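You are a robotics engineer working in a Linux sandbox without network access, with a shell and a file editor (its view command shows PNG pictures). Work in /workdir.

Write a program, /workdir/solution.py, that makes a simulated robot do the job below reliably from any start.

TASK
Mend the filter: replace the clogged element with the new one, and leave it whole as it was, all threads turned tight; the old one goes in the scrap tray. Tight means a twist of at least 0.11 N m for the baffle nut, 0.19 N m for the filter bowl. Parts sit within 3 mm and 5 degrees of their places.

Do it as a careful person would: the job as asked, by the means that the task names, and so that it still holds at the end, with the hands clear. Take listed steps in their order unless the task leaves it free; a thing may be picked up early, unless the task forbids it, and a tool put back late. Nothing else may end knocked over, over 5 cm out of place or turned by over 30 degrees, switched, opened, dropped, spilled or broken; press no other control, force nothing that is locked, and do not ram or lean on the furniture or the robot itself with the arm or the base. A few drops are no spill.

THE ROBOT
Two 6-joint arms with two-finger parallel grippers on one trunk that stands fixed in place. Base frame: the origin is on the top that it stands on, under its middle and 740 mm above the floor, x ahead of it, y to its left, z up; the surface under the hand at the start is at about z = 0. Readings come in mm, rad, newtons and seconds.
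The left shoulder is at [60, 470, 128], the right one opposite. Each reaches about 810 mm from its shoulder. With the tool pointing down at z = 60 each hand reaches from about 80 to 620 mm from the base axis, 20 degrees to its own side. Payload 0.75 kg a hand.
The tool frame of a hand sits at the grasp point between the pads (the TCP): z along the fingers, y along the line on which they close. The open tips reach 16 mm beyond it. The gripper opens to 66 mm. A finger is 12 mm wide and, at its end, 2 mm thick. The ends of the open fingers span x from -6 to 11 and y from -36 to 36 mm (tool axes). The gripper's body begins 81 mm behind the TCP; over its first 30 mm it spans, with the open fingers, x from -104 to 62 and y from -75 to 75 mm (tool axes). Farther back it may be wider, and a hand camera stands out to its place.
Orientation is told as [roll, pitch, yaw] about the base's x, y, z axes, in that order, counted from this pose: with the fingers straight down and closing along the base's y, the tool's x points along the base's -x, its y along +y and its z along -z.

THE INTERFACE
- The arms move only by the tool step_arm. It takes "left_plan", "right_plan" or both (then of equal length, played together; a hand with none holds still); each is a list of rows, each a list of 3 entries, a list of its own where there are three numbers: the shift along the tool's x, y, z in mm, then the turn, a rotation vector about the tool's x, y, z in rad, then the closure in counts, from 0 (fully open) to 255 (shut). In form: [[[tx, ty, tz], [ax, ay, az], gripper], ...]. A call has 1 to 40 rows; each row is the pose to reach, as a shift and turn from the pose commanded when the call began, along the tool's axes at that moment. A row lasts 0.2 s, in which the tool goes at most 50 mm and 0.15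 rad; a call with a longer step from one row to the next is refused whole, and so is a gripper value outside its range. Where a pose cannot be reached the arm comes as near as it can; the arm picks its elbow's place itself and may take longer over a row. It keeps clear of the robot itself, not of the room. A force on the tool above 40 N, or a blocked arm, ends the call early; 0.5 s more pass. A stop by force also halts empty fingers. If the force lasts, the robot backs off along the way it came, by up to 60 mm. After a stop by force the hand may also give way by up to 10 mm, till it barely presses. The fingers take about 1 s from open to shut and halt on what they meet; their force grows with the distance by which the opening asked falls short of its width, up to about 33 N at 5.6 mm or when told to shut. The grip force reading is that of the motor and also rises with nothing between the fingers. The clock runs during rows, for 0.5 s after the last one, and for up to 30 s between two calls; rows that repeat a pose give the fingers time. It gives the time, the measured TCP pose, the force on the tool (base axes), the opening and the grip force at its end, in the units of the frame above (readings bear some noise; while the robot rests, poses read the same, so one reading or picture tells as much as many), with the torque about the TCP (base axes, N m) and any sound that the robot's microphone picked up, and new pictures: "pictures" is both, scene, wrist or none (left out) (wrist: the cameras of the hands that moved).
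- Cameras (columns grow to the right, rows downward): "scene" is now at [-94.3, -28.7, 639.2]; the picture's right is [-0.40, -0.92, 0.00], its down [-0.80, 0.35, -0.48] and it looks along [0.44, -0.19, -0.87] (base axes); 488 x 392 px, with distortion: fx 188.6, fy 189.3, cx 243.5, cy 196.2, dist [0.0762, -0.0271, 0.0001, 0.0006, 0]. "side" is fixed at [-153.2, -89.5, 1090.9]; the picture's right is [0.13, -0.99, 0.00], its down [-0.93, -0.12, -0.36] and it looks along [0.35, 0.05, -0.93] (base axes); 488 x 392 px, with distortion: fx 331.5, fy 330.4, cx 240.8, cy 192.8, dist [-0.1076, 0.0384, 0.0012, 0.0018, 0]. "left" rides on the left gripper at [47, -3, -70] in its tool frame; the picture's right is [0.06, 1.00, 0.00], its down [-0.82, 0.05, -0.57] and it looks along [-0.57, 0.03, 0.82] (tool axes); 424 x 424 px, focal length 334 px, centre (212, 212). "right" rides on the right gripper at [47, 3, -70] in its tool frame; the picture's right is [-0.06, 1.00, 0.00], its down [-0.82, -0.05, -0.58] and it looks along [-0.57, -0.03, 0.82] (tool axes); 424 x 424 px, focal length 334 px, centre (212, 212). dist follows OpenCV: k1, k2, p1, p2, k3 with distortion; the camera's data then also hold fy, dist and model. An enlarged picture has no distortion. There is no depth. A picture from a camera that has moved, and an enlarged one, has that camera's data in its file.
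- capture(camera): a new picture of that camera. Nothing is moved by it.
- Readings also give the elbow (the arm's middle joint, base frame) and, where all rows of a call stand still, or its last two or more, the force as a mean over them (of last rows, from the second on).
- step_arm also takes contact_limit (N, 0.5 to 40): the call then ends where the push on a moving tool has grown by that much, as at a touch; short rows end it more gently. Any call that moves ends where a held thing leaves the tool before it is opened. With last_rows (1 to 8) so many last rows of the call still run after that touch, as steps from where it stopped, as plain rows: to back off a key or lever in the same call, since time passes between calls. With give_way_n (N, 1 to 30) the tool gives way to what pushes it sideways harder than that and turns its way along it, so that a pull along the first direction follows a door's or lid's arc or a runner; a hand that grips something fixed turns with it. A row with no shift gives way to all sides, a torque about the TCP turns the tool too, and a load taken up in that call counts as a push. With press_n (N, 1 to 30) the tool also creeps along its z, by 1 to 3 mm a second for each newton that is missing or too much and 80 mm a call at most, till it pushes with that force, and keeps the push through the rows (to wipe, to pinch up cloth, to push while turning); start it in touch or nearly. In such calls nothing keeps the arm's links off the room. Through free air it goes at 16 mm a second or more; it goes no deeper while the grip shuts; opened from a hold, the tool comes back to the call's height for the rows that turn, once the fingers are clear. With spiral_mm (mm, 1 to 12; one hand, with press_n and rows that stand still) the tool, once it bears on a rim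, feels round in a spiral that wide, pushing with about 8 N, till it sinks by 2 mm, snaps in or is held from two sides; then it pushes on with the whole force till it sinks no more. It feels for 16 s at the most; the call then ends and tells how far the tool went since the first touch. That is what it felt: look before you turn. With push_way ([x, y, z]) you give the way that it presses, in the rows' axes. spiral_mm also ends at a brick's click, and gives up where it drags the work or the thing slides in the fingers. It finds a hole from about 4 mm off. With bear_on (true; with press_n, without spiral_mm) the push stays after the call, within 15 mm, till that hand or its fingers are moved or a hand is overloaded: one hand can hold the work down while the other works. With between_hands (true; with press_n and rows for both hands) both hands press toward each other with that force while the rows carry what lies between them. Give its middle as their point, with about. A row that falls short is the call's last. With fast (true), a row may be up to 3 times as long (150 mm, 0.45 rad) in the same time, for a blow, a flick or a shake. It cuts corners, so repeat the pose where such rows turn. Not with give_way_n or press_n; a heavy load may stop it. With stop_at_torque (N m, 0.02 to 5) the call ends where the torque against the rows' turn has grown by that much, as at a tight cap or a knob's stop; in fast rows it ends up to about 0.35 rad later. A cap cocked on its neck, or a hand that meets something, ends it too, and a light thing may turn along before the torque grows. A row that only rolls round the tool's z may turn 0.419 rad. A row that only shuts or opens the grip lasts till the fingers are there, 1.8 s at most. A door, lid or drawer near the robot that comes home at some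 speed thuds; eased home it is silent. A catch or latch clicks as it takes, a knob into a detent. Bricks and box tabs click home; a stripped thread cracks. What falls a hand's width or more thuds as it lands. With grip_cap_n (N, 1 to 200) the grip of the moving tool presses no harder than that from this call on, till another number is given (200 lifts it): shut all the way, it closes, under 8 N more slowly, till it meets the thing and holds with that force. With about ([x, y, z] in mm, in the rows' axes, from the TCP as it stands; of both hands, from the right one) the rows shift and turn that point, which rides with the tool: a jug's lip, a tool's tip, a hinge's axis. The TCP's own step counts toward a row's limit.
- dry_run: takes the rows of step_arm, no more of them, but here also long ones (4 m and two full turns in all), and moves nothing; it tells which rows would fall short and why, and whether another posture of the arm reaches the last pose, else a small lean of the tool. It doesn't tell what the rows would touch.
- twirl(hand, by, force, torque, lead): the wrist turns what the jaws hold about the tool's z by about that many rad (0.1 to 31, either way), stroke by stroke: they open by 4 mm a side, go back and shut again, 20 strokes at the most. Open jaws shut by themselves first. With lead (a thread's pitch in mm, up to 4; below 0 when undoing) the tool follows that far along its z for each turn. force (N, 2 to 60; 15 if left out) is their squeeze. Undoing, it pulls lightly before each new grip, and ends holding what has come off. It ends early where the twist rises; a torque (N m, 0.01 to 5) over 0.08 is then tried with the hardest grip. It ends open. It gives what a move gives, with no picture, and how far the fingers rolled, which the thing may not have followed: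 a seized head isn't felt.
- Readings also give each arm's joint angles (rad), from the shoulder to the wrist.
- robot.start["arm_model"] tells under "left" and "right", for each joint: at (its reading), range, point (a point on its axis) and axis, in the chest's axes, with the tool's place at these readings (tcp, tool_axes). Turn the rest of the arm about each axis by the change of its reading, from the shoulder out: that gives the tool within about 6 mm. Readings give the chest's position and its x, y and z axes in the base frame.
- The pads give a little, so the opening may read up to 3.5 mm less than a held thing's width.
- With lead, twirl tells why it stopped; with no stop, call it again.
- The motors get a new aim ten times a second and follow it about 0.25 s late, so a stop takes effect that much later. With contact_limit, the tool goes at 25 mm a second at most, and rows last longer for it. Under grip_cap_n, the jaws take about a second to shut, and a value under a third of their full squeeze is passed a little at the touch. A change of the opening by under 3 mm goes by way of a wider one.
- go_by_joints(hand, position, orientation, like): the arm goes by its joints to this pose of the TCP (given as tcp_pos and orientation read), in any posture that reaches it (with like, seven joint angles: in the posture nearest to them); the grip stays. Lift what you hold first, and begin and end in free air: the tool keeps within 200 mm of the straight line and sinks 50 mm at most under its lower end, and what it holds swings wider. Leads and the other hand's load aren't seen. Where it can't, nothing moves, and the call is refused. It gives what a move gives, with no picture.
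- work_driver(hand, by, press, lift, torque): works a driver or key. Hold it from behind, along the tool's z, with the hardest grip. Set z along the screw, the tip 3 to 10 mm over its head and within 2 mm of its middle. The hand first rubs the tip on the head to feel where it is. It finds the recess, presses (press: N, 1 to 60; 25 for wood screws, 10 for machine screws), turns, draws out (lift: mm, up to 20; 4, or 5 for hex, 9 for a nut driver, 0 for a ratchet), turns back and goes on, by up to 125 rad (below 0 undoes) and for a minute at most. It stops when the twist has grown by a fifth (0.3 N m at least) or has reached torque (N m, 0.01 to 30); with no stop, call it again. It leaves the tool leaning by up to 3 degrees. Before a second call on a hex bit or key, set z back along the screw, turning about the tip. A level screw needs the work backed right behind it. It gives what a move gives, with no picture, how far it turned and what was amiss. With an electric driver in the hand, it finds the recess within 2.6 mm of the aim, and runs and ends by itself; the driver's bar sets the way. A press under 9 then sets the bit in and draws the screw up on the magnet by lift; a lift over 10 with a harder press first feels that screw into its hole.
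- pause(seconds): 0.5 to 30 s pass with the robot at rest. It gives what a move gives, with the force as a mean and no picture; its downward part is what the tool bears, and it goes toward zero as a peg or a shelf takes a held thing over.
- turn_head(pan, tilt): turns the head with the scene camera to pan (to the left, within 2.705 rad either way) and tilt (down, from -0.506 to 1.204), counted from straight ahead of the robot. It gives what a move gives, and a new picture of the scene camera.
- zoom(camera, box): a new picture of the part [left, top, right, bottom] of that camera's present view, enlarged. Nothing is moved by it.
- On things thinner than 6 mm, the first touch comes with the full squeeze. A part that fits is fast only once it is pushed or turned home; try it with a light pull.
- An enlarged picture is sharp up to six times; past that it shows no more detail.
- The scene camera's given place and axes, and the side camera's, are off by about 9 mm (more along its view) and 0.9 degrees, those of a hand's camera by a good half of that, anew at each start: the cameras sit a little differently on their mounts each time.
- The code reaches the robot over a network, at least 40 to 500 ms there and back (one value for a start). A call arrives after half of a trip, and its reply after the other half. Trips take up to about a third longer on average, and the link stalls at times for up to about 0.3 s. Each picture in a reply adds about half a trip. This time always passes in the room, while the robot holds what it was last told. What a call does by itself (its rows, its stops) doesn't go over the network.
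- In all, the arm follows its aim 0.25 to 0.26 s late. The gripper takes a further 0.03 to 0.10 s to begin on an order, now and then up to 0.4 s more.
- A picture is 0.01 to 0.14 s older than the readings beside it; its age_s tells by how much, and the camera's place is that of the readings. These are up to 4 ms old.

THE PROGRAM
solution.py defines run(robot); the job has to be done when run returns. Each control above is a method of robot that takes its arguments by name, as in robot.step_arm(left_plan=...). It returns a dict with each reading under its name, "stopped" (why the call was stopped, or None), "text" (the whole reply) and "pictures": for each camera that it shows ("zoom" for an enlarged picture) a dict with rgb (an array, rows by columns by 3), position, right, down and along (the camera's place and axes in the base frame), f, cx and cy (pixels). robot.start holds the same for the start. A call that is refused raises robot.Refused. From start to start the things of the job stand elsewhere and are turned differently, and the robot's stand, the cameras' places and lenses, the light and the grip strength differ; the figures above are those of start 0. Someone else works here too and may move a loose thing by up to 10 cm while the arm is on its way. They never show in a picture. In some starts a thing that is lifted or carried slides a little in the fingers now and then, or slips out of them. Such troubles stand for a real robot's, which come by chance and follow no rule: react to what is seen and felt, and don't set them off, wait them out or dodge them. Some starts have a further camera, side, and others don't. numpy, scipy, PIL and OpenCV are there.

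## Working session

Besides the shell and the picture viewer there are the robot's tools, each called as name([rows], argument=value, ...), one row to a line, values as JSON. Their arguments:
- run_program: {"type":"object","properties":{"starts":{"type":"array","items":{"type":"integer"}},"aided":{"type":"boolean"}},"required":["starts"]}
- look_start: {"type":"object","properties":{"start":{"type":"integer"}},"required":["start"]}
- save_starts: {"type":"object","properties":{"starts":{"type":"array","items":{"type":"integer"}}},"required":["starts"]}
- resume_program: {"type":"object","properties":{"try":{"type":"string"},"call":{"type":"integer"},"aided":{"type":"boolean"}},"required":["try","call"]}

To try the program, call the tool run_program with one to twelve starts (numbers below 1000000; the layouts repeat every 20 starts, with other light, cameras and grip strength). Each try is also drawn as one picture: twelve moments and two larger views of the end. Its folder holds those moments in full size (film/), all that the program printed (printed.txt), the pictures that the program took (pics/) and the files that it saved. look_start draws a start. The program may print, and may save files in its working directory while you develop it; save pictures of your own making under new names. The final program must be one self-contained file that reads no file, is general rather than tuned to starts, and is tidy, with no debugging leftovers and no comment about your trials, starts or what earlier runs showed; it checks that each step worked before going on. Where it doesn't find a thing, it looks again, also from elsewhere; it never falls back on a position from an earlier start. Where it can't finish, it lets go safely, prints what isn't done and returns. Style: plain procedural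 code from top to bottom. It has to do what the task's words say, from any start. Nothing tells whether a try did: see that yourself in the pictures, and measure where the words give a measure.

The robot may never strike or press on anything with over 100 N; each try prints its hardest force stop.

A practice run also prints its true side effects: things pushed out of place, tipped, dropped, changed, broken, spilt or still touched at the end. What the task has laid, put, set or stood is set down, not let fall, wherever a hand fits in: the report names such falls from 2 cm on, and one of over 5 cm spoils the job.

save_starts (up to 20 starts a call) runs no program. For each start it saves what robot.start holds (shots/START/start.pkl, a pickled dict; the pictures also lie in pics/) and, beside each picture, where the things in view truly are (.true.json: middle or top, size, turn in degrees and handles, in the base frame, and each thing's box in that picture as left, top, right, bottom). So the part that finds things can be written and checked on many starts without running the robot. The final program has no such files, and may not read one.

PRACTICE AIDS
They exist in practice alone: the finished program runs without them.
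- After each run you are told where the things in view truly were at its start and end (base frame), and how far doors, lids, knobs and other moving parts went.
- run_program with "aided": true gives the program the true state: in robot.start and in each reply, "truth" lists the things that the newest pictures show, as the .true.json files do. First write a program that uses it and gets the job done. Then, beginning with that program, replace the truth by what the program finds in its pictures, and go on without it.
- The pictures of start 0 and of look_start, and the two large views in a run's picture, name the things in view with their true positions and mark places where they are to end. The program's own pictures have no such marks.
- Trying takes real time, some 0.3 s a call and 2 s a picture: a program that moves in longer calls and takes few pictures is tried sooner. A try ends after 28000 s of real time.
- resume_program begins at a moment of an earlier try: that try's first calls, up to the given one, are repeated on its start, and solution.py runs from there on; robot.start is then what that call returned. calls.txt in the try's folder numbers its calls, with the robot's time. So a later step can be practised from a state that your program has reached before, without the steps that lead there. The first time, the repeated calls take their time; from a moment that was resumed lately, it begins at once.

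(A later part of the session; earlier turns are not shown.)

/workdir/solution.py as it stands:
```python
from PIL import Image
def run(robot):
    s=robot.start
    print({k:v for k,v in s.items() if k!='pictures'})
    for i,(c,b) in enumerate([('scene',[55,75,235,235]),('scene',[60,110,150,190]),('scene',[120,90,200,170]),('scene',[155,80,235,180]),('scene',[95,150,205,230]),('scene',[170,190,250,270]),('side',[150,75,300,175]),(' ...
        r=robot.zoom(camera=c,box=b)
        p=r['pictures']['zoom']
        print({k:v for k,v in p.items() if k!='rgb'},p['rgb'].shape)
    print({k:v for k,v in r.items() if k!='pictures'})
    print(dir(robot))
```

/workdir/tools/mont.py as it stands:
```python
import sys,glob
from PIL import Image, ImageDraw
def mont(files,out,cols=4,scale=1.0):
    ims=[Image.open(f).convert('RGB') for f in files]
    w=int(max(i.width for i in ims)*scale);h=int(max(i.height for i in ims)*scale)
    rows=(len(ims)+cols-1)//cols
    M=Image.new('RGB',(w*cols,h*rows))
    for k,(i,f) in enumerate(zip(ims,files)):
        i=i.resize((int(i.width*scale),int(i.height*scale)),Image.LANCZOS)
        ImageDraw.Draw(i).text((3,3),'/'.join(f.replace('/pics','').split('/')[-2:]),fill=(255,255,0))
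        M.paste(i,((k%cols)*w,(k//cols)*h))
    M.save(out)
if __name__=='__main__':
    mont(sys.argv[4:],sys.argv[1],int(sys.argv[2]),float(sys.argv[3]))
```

View /tmp/m.png

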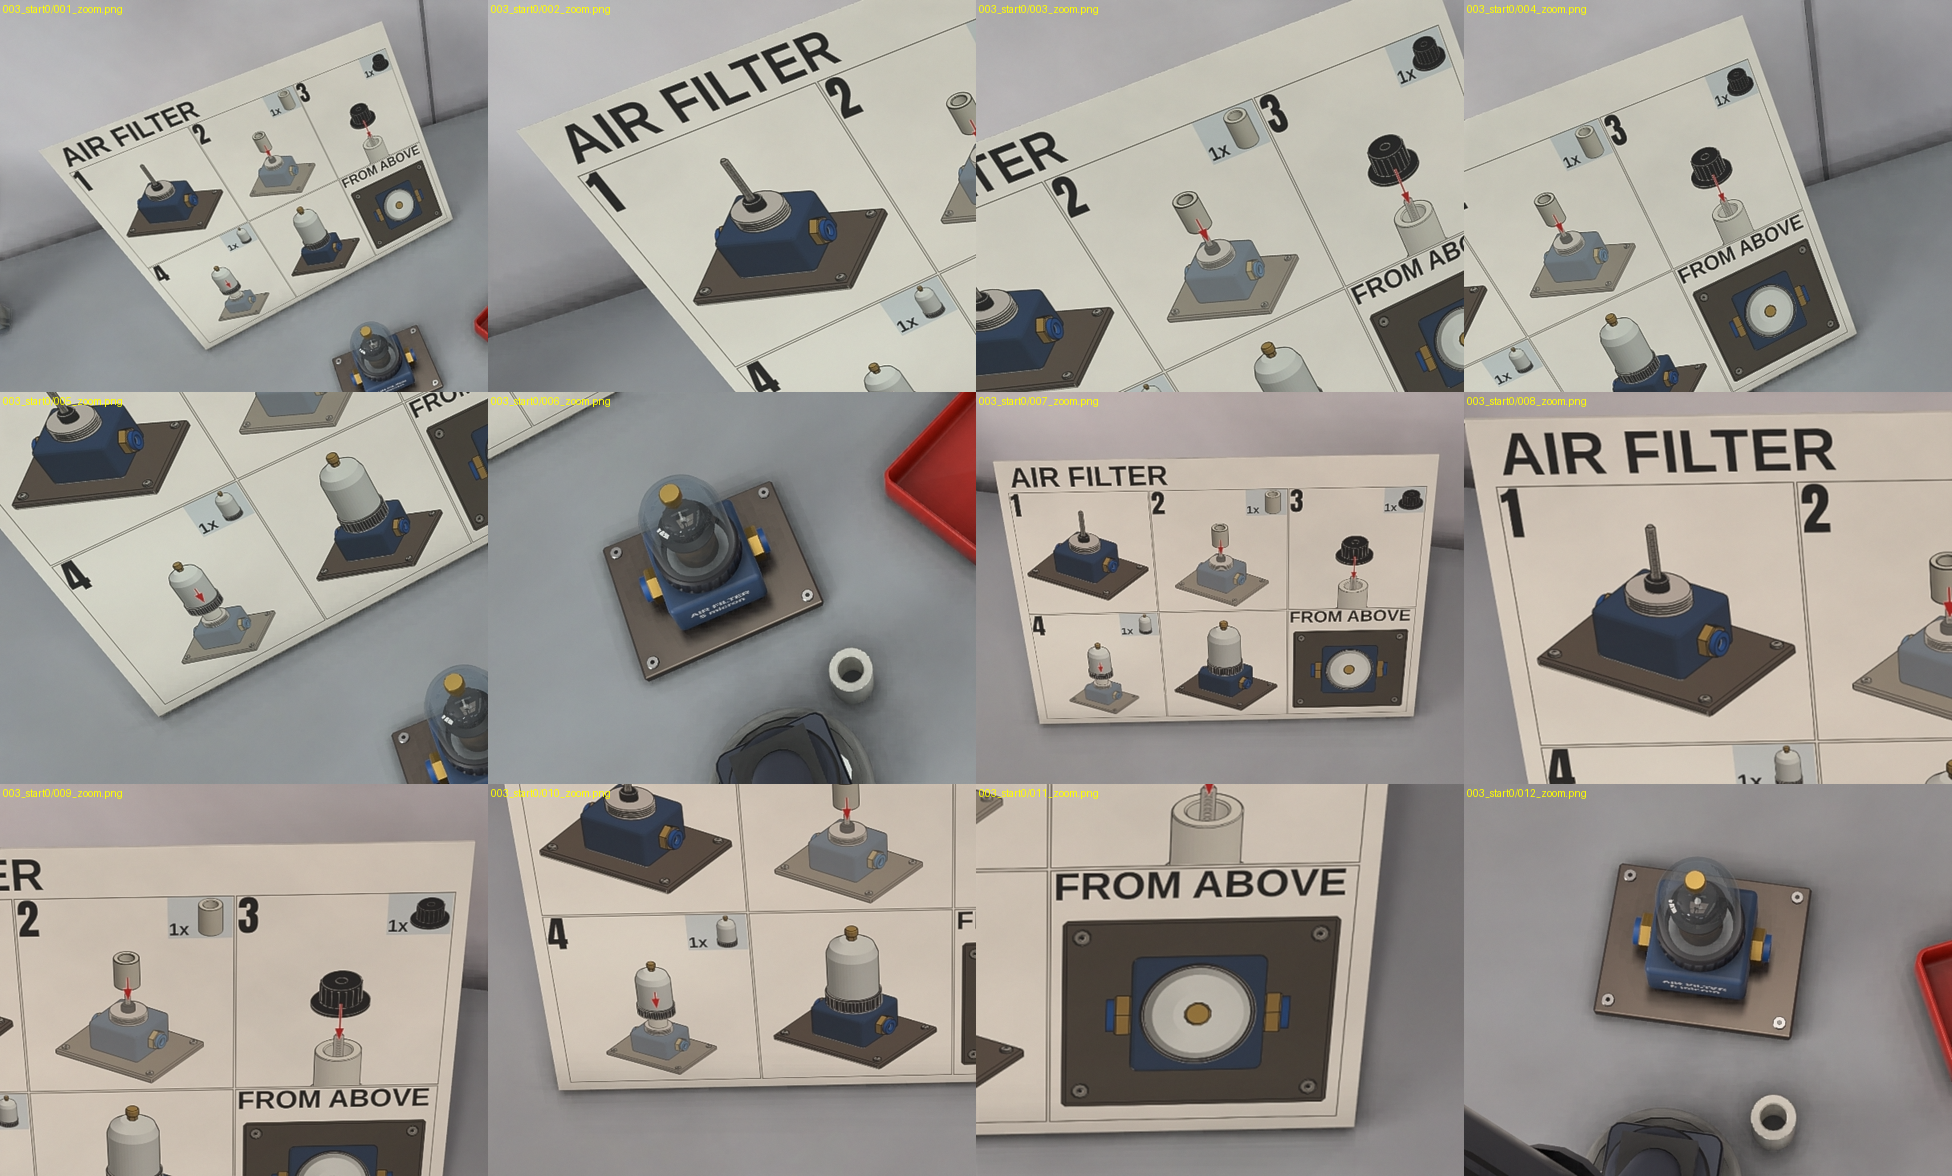

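View /workdir/runs/003_start0/film.png

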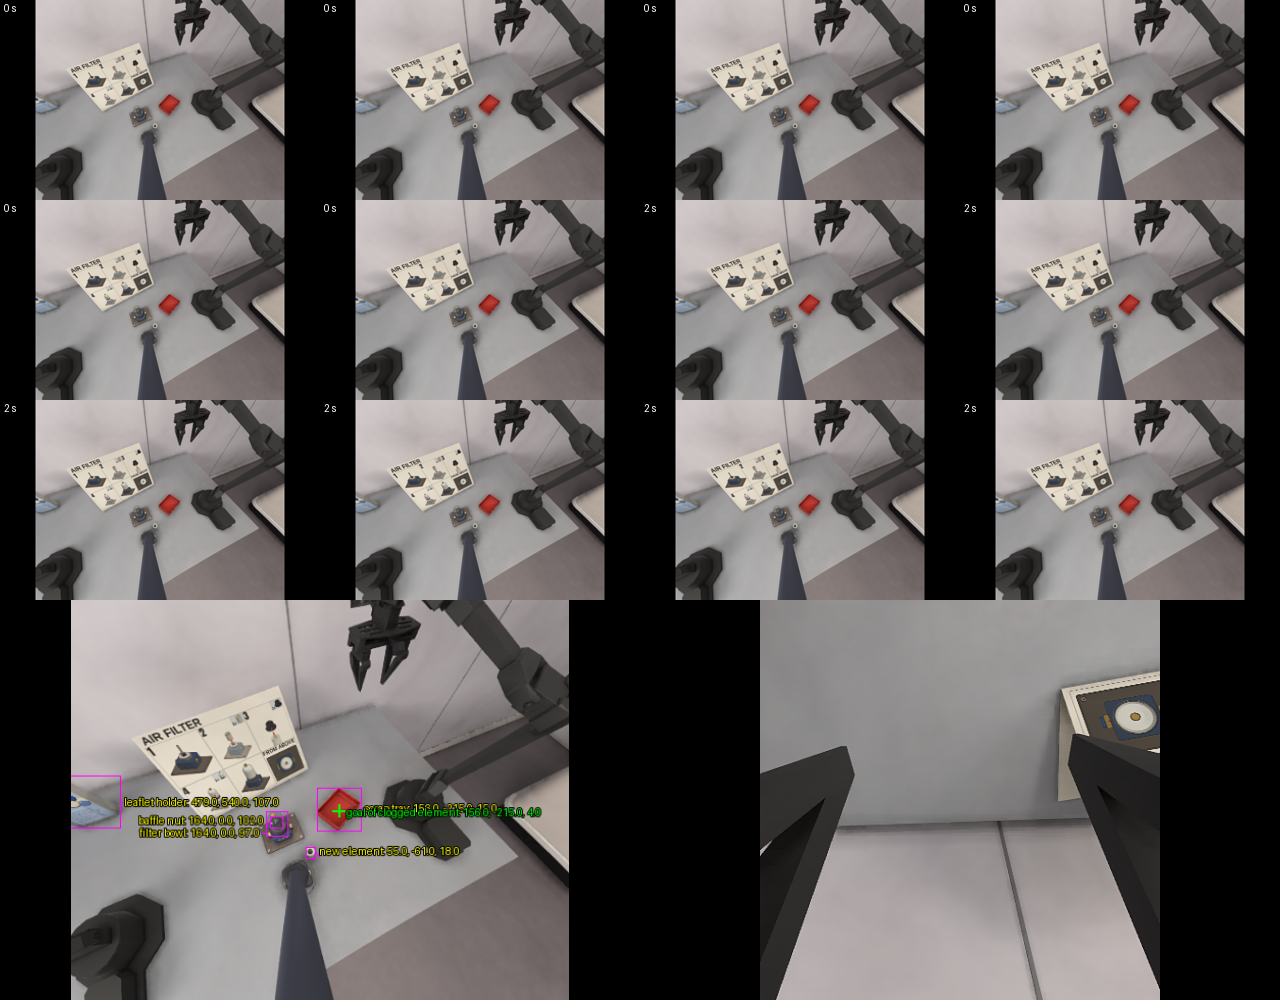

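```bash
cd /workdir; python3 tools/mont.py /tmp/a.png 4 1 $(for i in $(seq 0 19); do echo shots/$i/pics/000_side.png; done); python3 tools/mont.py /tmp/b.png 4 1 $(for i in $(seq 0 19); do echo shots/$i/pics/000_scene.png; done); pip list 2>/dev/null
```

```text
(no output)
```

View /tmp/a.png

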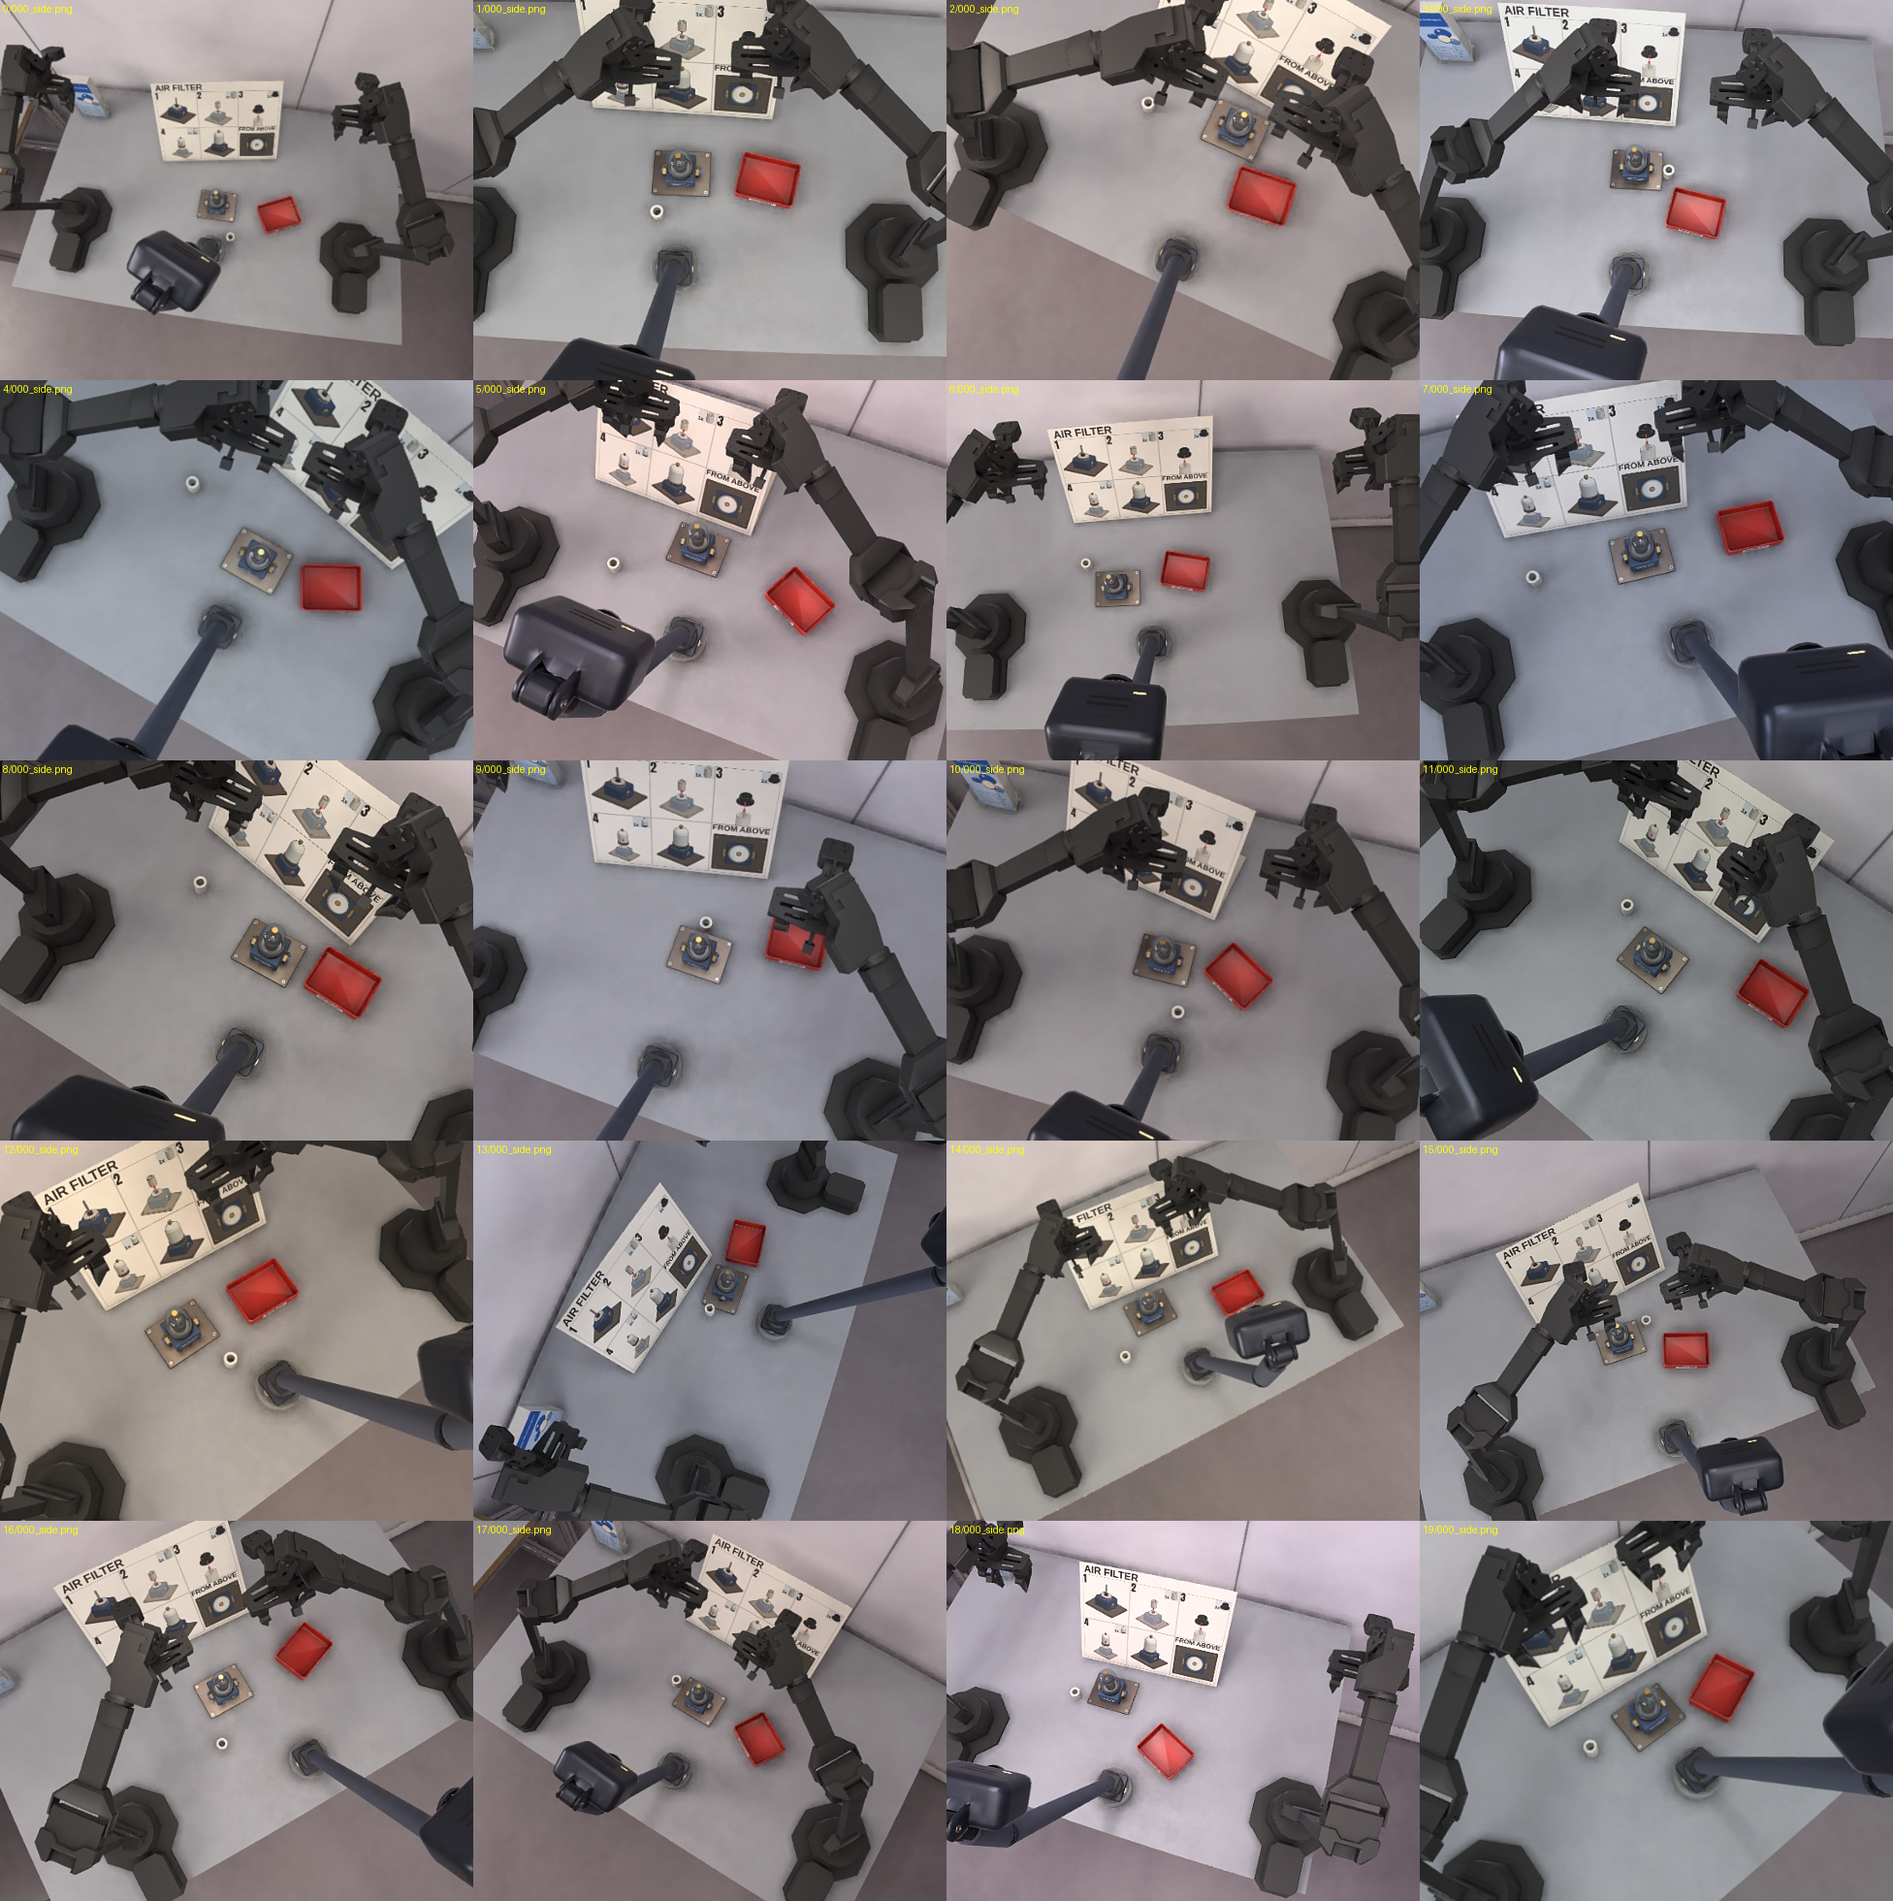

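View /tmp/b.png

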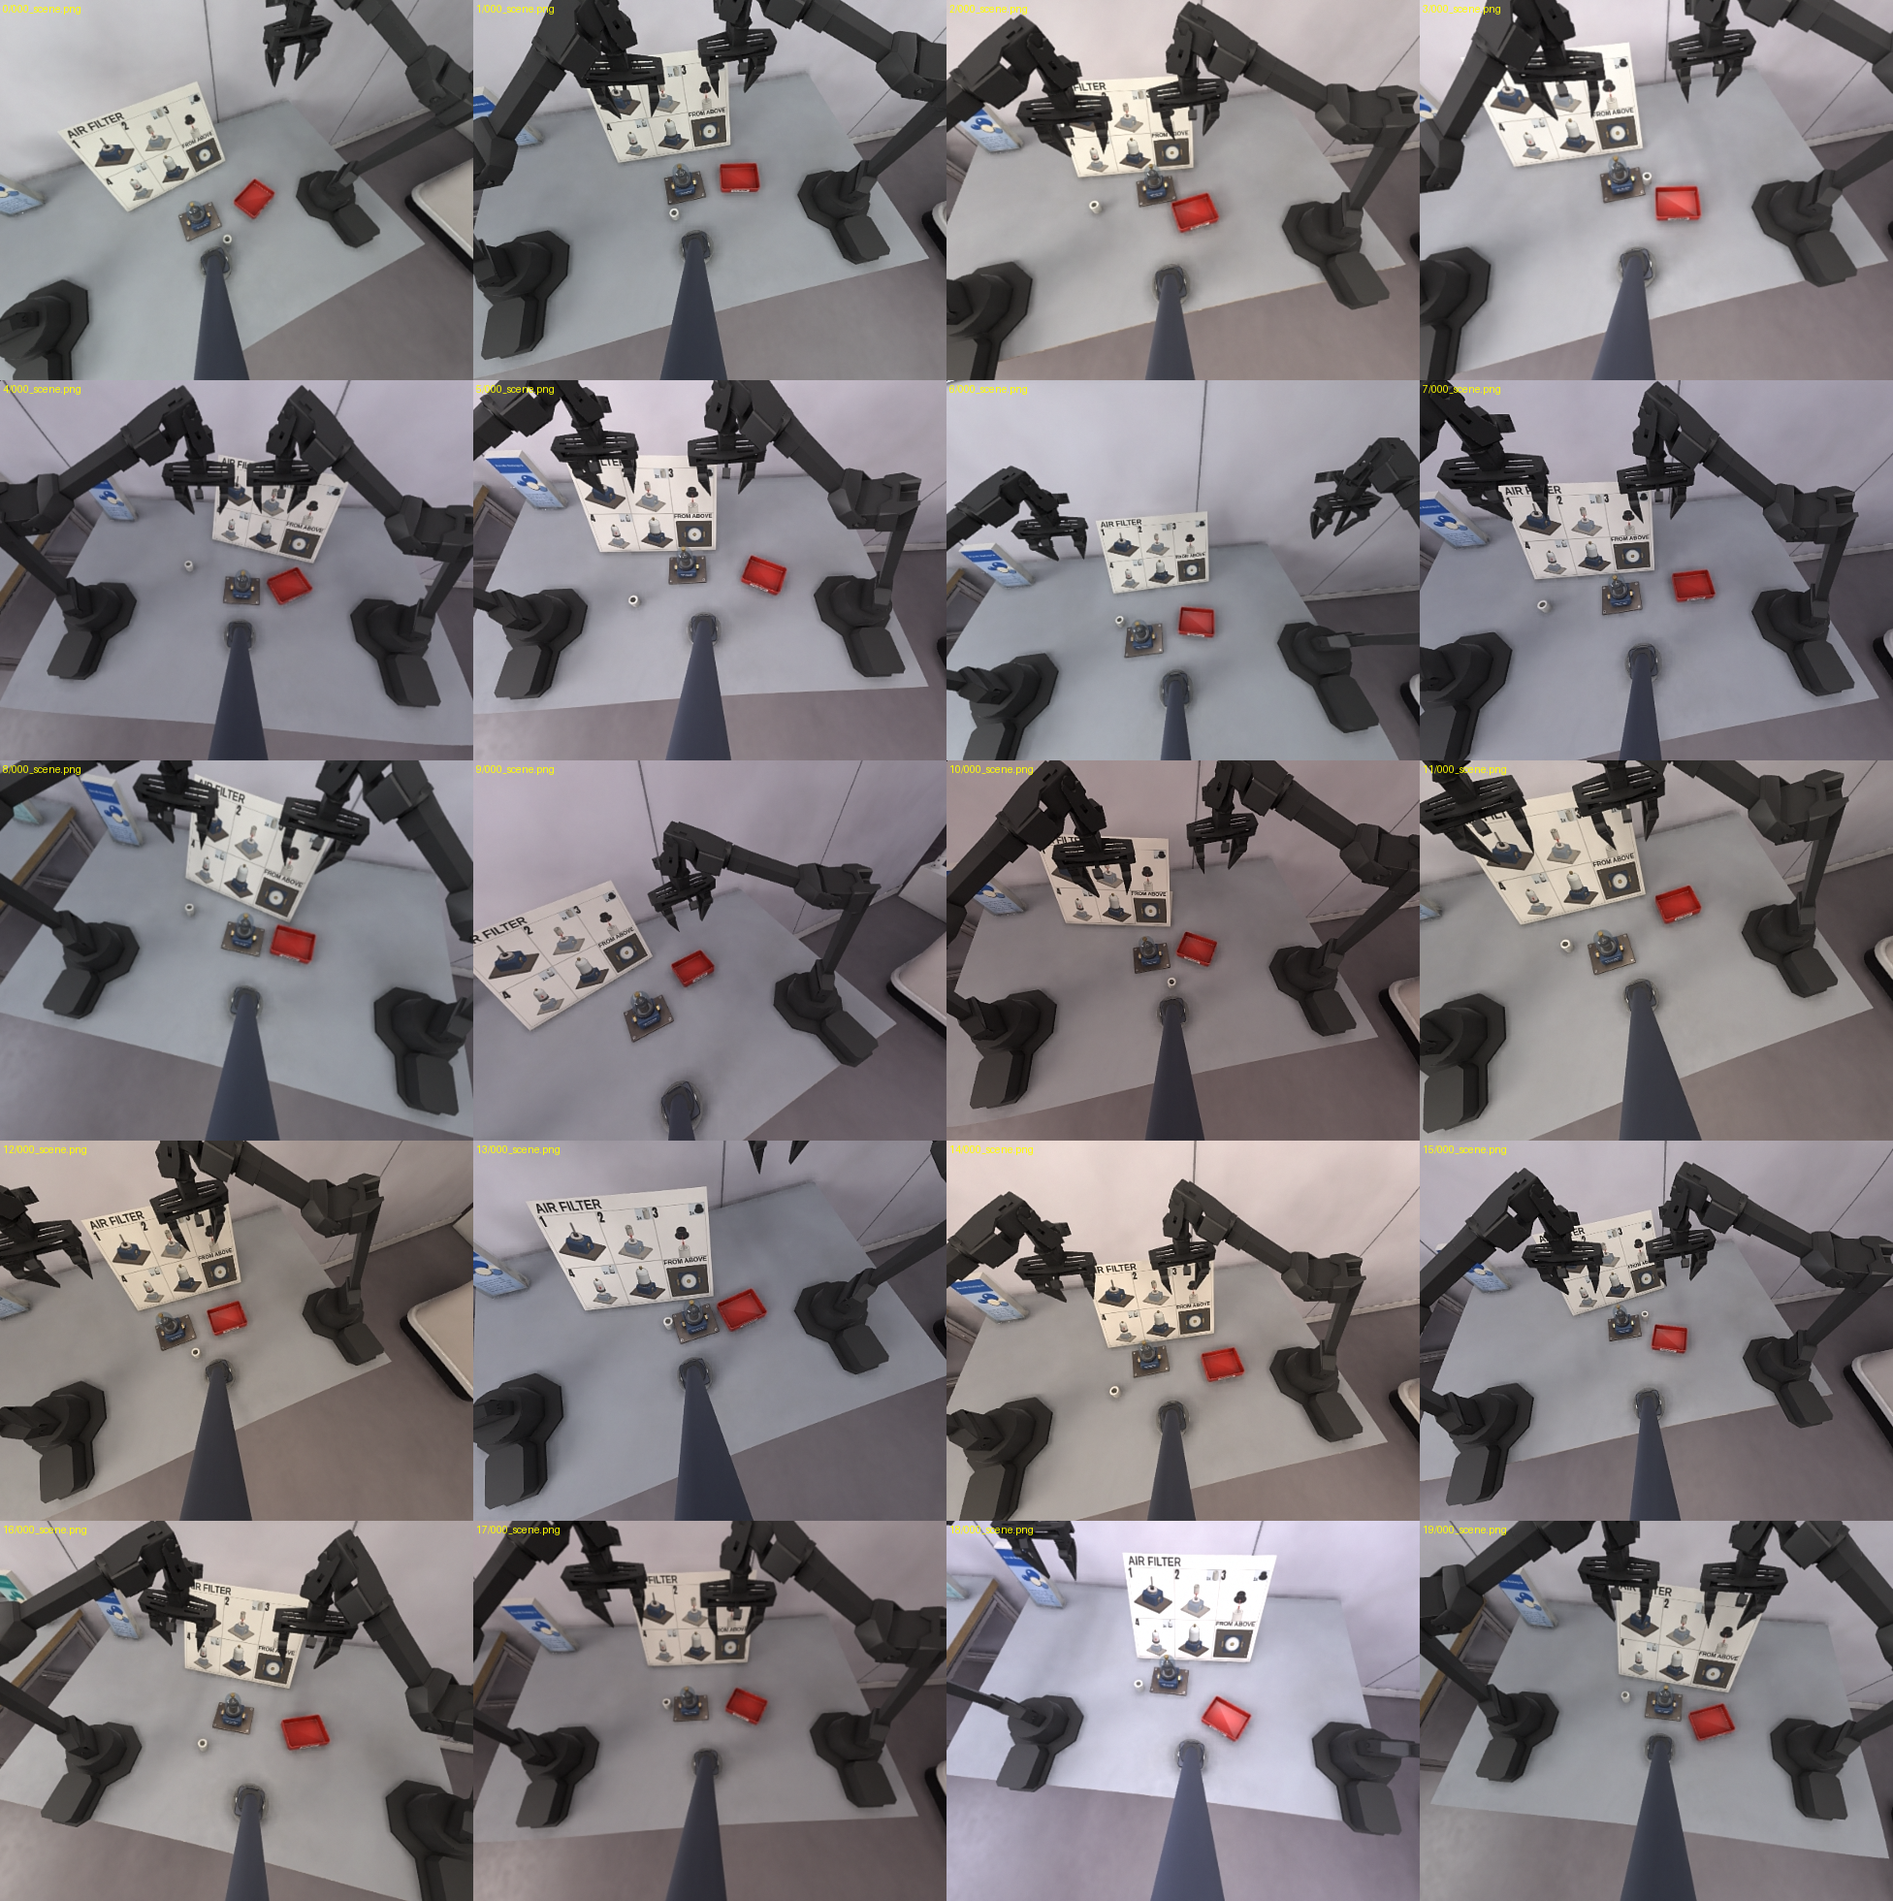

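```bash
cd /workdir; mkdir -p dev; cat > dev/log.py <<'E'

# ---- development logging wrapper ----
import pickle as _pk, traceback as _tb, builtins as _bi
class _Log:
    def __init__(s, robot):
        s.r = robot; s.start = robot.start; s.Refused = robot.Refused; s.log = []
        s._add('start', {}, robot.start)
    def _add(s, name, kw, rep):
        d = {k: v for k, v in rep.items() if k != 'pictures'}
        d['pictures'] = {c: {k: v for k, v in p.items() if k != 'rgb'} for c, p in rep.get('pictures', {}).items()}
        s.log.append((name, kw, d))
    def note(s, tag, **kw):
        s.log[-1][2].setdefault('notes', []).append((tag, kw))
    def __getattr__(s, name):
        def f(**kw):
            try:
                rep = getattr(s.r, name)(**kw)
            except s.r.Refused as e:
                s._add(name, kw, {'text': 'REFUSED ' + str(e)}); raise
            s._add(name, kw, rep)
            return rep
        return f
_lines = []
_L = [None]
def print(*a):
    _lines.append('[%d] ' % (len(_L[0].log) - 1 if _L[0] else 0) + ' '.join(str(x) for x in a))
_run = run
def run(robot):
    import numpy
    numpy.set_printoptions(precision=2, suppress=True, linewidth=160)
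    L = _L[0] = _Log(robot)
    try:
        _run(L)
    except Exception:
        print(_tb.format_exc())
    _pk.dump(L.log, open('log.pkl', 'wb'))
    open('out.txt', 'w').write('\n'.join(_lines) + '\n')
    _bi.print(('\n'.join(_lines[-1:]))[-300:])
E
cat > dev/base0.py <<'E'
import numpy as np, cv2
from scipy.spatial.transform import Rotation as Rot
R0 = np.diag([-1.0, 1.0, -1.0])
S = {}
def rot(v): return Rot.from_rotvec(v).as_matrix()
def rv(R): return Rot.from_matrix(R).as_rotvec()
def down(yaw): return rot([0, 0, yaw]) @ R0
def pose(h, r=None):
    r = r or S['r']
    return np.array(r[h + '_tcp_pos']), Rot.from_euler('xyz', r[h + '_orientation']).as_matrix() @ R0
def init(robot):
    S['robot'] = robot; S['r'] = robot.start
    if 'left_tcp_pos' not in S['r']: S['r'] = robot.pause(seconds=0.5)
    S['cmd'] = {h: pose(h) for h in ('left', 'right')}; S['grip'] = {'left': 0, 'right': 0}
def step(h, rows, **kw):
    r = S['robot'].step_arm(**{h + '_plan': [[[float(x) for x in a], [float(x) for x in b], int(g)] for a, b, g in rows]}, **kw)
    S['r'] = r; S['grip'][h] = rows[-1][2]
    p, R = S['cmd'][h]
    S['cmd'][h] = (p + R @ np.array(rows[-1][0], float), R @ rot(rows[-1][1]))
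    if r['stopped']: print('STOP', r['stopped']); S['cmd'][h] = pose(h)
    return r
def move(h, p, R=None, mm=30, rad=0.12, hold=0, **kw):
    p0, Ra = S['cmd'][h]
    if R is None: R = Ra
    d = Ra.T @ (np.array(p) - p0); w = rv(Ra.T @ R)
    n = int(max(1, np.ceil(np.linalg.norm(d) / mm), np.ceil(np.linalg.norm(w) / rad)))
    return step(h, [(d * min(k, n) / n, w * min(k, n) / n, S['grip'][h]) for k in range(1, n + 1 + hold)], **kw)
def shift(h, d, **kw): return move(h, S['cmd'][h][0] + d, **kw)
def grip(h, g, **kw): return step(h, [([0, 0, 0], [0, 0, 0], g)], **kw)
def show(h, tag=''):
    r = S['r']; p, R = pose(h); pc, Rc = S['cmd'][h]
    print(tag, 't', r['t'], 'p', p, 'err', p - pc, np.degrees(rv(R @ Rc.T)), 'F', r[h + '_contact_force'], 'T', r[h + '_ft_torque'], 'open', r[h + '_opening'], r[h + '_grasp_force'])
def proj(cam, P):
    d = np.array(P, float) - cam['position']
    x = d @ cam['right'] / (d @ cam['along']); y = d @ cam['down'] / (d @ cam['along'])
    if 'dist' in cam:
        k1, k2, p1, p2, k3 = cam['dist']; r2 = x * x + y * y; k = 1 + k1 * r2 + k2 * r2 * r2
        x, y = x * k + 2 * p1 * x * y + p2 * (r2 + 2 * x * x), y * k + p1 * (r2 + 2 * y * y) + 2 * p2 * x * y
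    return np.array([cam['cx'] + cam['f'] * x, cam['cy'] + cam.get('fy', cam['f']) * y])
def zoom_at(name, cam, P, w=82, h=66):
    u, v = proj(cam, P)
    return S['robot'].zoom(camera=name, box=[int(u - w / 2), int(v - h / 2), int(u + w / 2), int(v + h / 2)])
def truth(r): return {t['name']: t for t in r.get('truth', []) if 'centre' in t}
E
cat > dev/e1.py <<'E'
def run(robot):
    init(robot); T = truth(robot.start); F = np.array(T['filter bowl']['centre']); F[2] = 0
    h = 'left'
    sc = robot.turn_head(pan=0.0, tilt=1.15)['pictures']['scene']
    zoom_at('scene', sc, F + [0, 0, 60])
    head = np.arctan2(F[1] - 470, F[0] - 60)
    move(h, [200, 300, 300], down(head)); show(h)
    print(S['r']['text'])
    move(h, [200, 300, 120], down(head), pictures='wrist'); show(h)
    for g in (60, 130, 200, 255, 0):
        grip(h, g, pictures='wrist'); show(h, g)
    move(h, [200, 300, 220]); show(h)
    u = np.array([np.cos(head), np.sin(head), 0])
    move(h, F - 100 * u + [0, 0, 200], pictures='wrist'); show(h)
    move(h, F - 50 * u + [0, 0, 190], pictures='wrist'); show(h)
    move(h, F + [0, 0, 190], pictures='wrist'); show(h)
    zoom_at('scene', sc, F + [0, 0, 200], 160, 130)
    for a in (-1.2, -2.4, 0, 1.2, 2.4, 0):
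        move(h, F + [0, 0, 190], down(head + a), pictures='wrist'); show(h, a)
        zoom_at('scene', sc, F + [0, 0, 200], 160, 130)
    for ax in range(3):
        for s in (1, 1, 1, 1, 1, 1, -1, -1, -1, -1, -1, -1):
            shift(h, np.eye(3)[ax] * s * 2); show(h, 'ax%d %d' % (ax, s))
    S['r'] = robot.pause(seconds=2); show(h)
E
cat > tools/mk.sh <<'E'
#!/bin/bash
cd /workdir; cat "$@" dev/log.py > solution.py; python3 -m py_compile solution.py
E
chmod +x tools/mk.sh; tools/mk.sh dev/base0.py dev/e1.py; python3 -c "
import numpy,scipy,cv2;print(numpy.__version__,scipy.__version__,cv2.__version__)
import matplotlib"
```

```text
2.3.5 1.16.1 4.12.0
Traceback (most recent call last):
  File "<string>", line 3, in <module>
    import matplotlib
ModuleNotFoundError: No module named 'matplotlib'
```

run_program(starts=[0], aided=true)

```text
start 0: the program ran to its end; ended at 72 s after 63 calls; force stops 0; side effects: none; picture: runs/004_start0/film.png
truly, at the start (base frame, mm): new element middle [55.0, -61.0, 18.0], turned -86.0 degrees; baffle nut middle [164.0, 0.0, 102.0], turned -90.0 degrees; filter bowl middle [164.0, 0.0, 97.0], turned -90.0 degrees; clogged element middle [164.0, 0.0, 76.0], turned -90.0 degrees; scrap tray top [156.0, -215.0, 4.0], turned -65.0 degrees; leaflet holder middle [479.0, 540.0, 107.0], turned -90.0 degrees; scrap tray middle [156.0, -215.0, 15.0], turned -65.0 degrees
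truly, at the end (base frame, mm): new element middle [55.0, -61.0, 18.0], turned -86.0 degrees; baffle nut middle [164.0, 0.0, 102.0], turned -90.0 degrees; filter bowl middle [164.0, 0.0, 97.0], turned -90.0 degrees; clogged element middle [164.0, 0.0, 76.0], turned -90.0 degrees; scrap tray top [156.0, -215.0, 4.0], turned -65.0 degrees; leaflet middle [434.0, 33.0, 133.0], turned -81.0 degrees; scrap tray middle [156.0, -215.0, 15.0], turned -65.0 degrees
[63]  t 71.9 p [165.6  -0.  187. ] err [ 1.6  0.  -3. ] [ 0.91 -0.38  0.23] F [0.0, -1.1, 1.9] T [0.06, 0.0, 0.03] open 65.3 0.0
```

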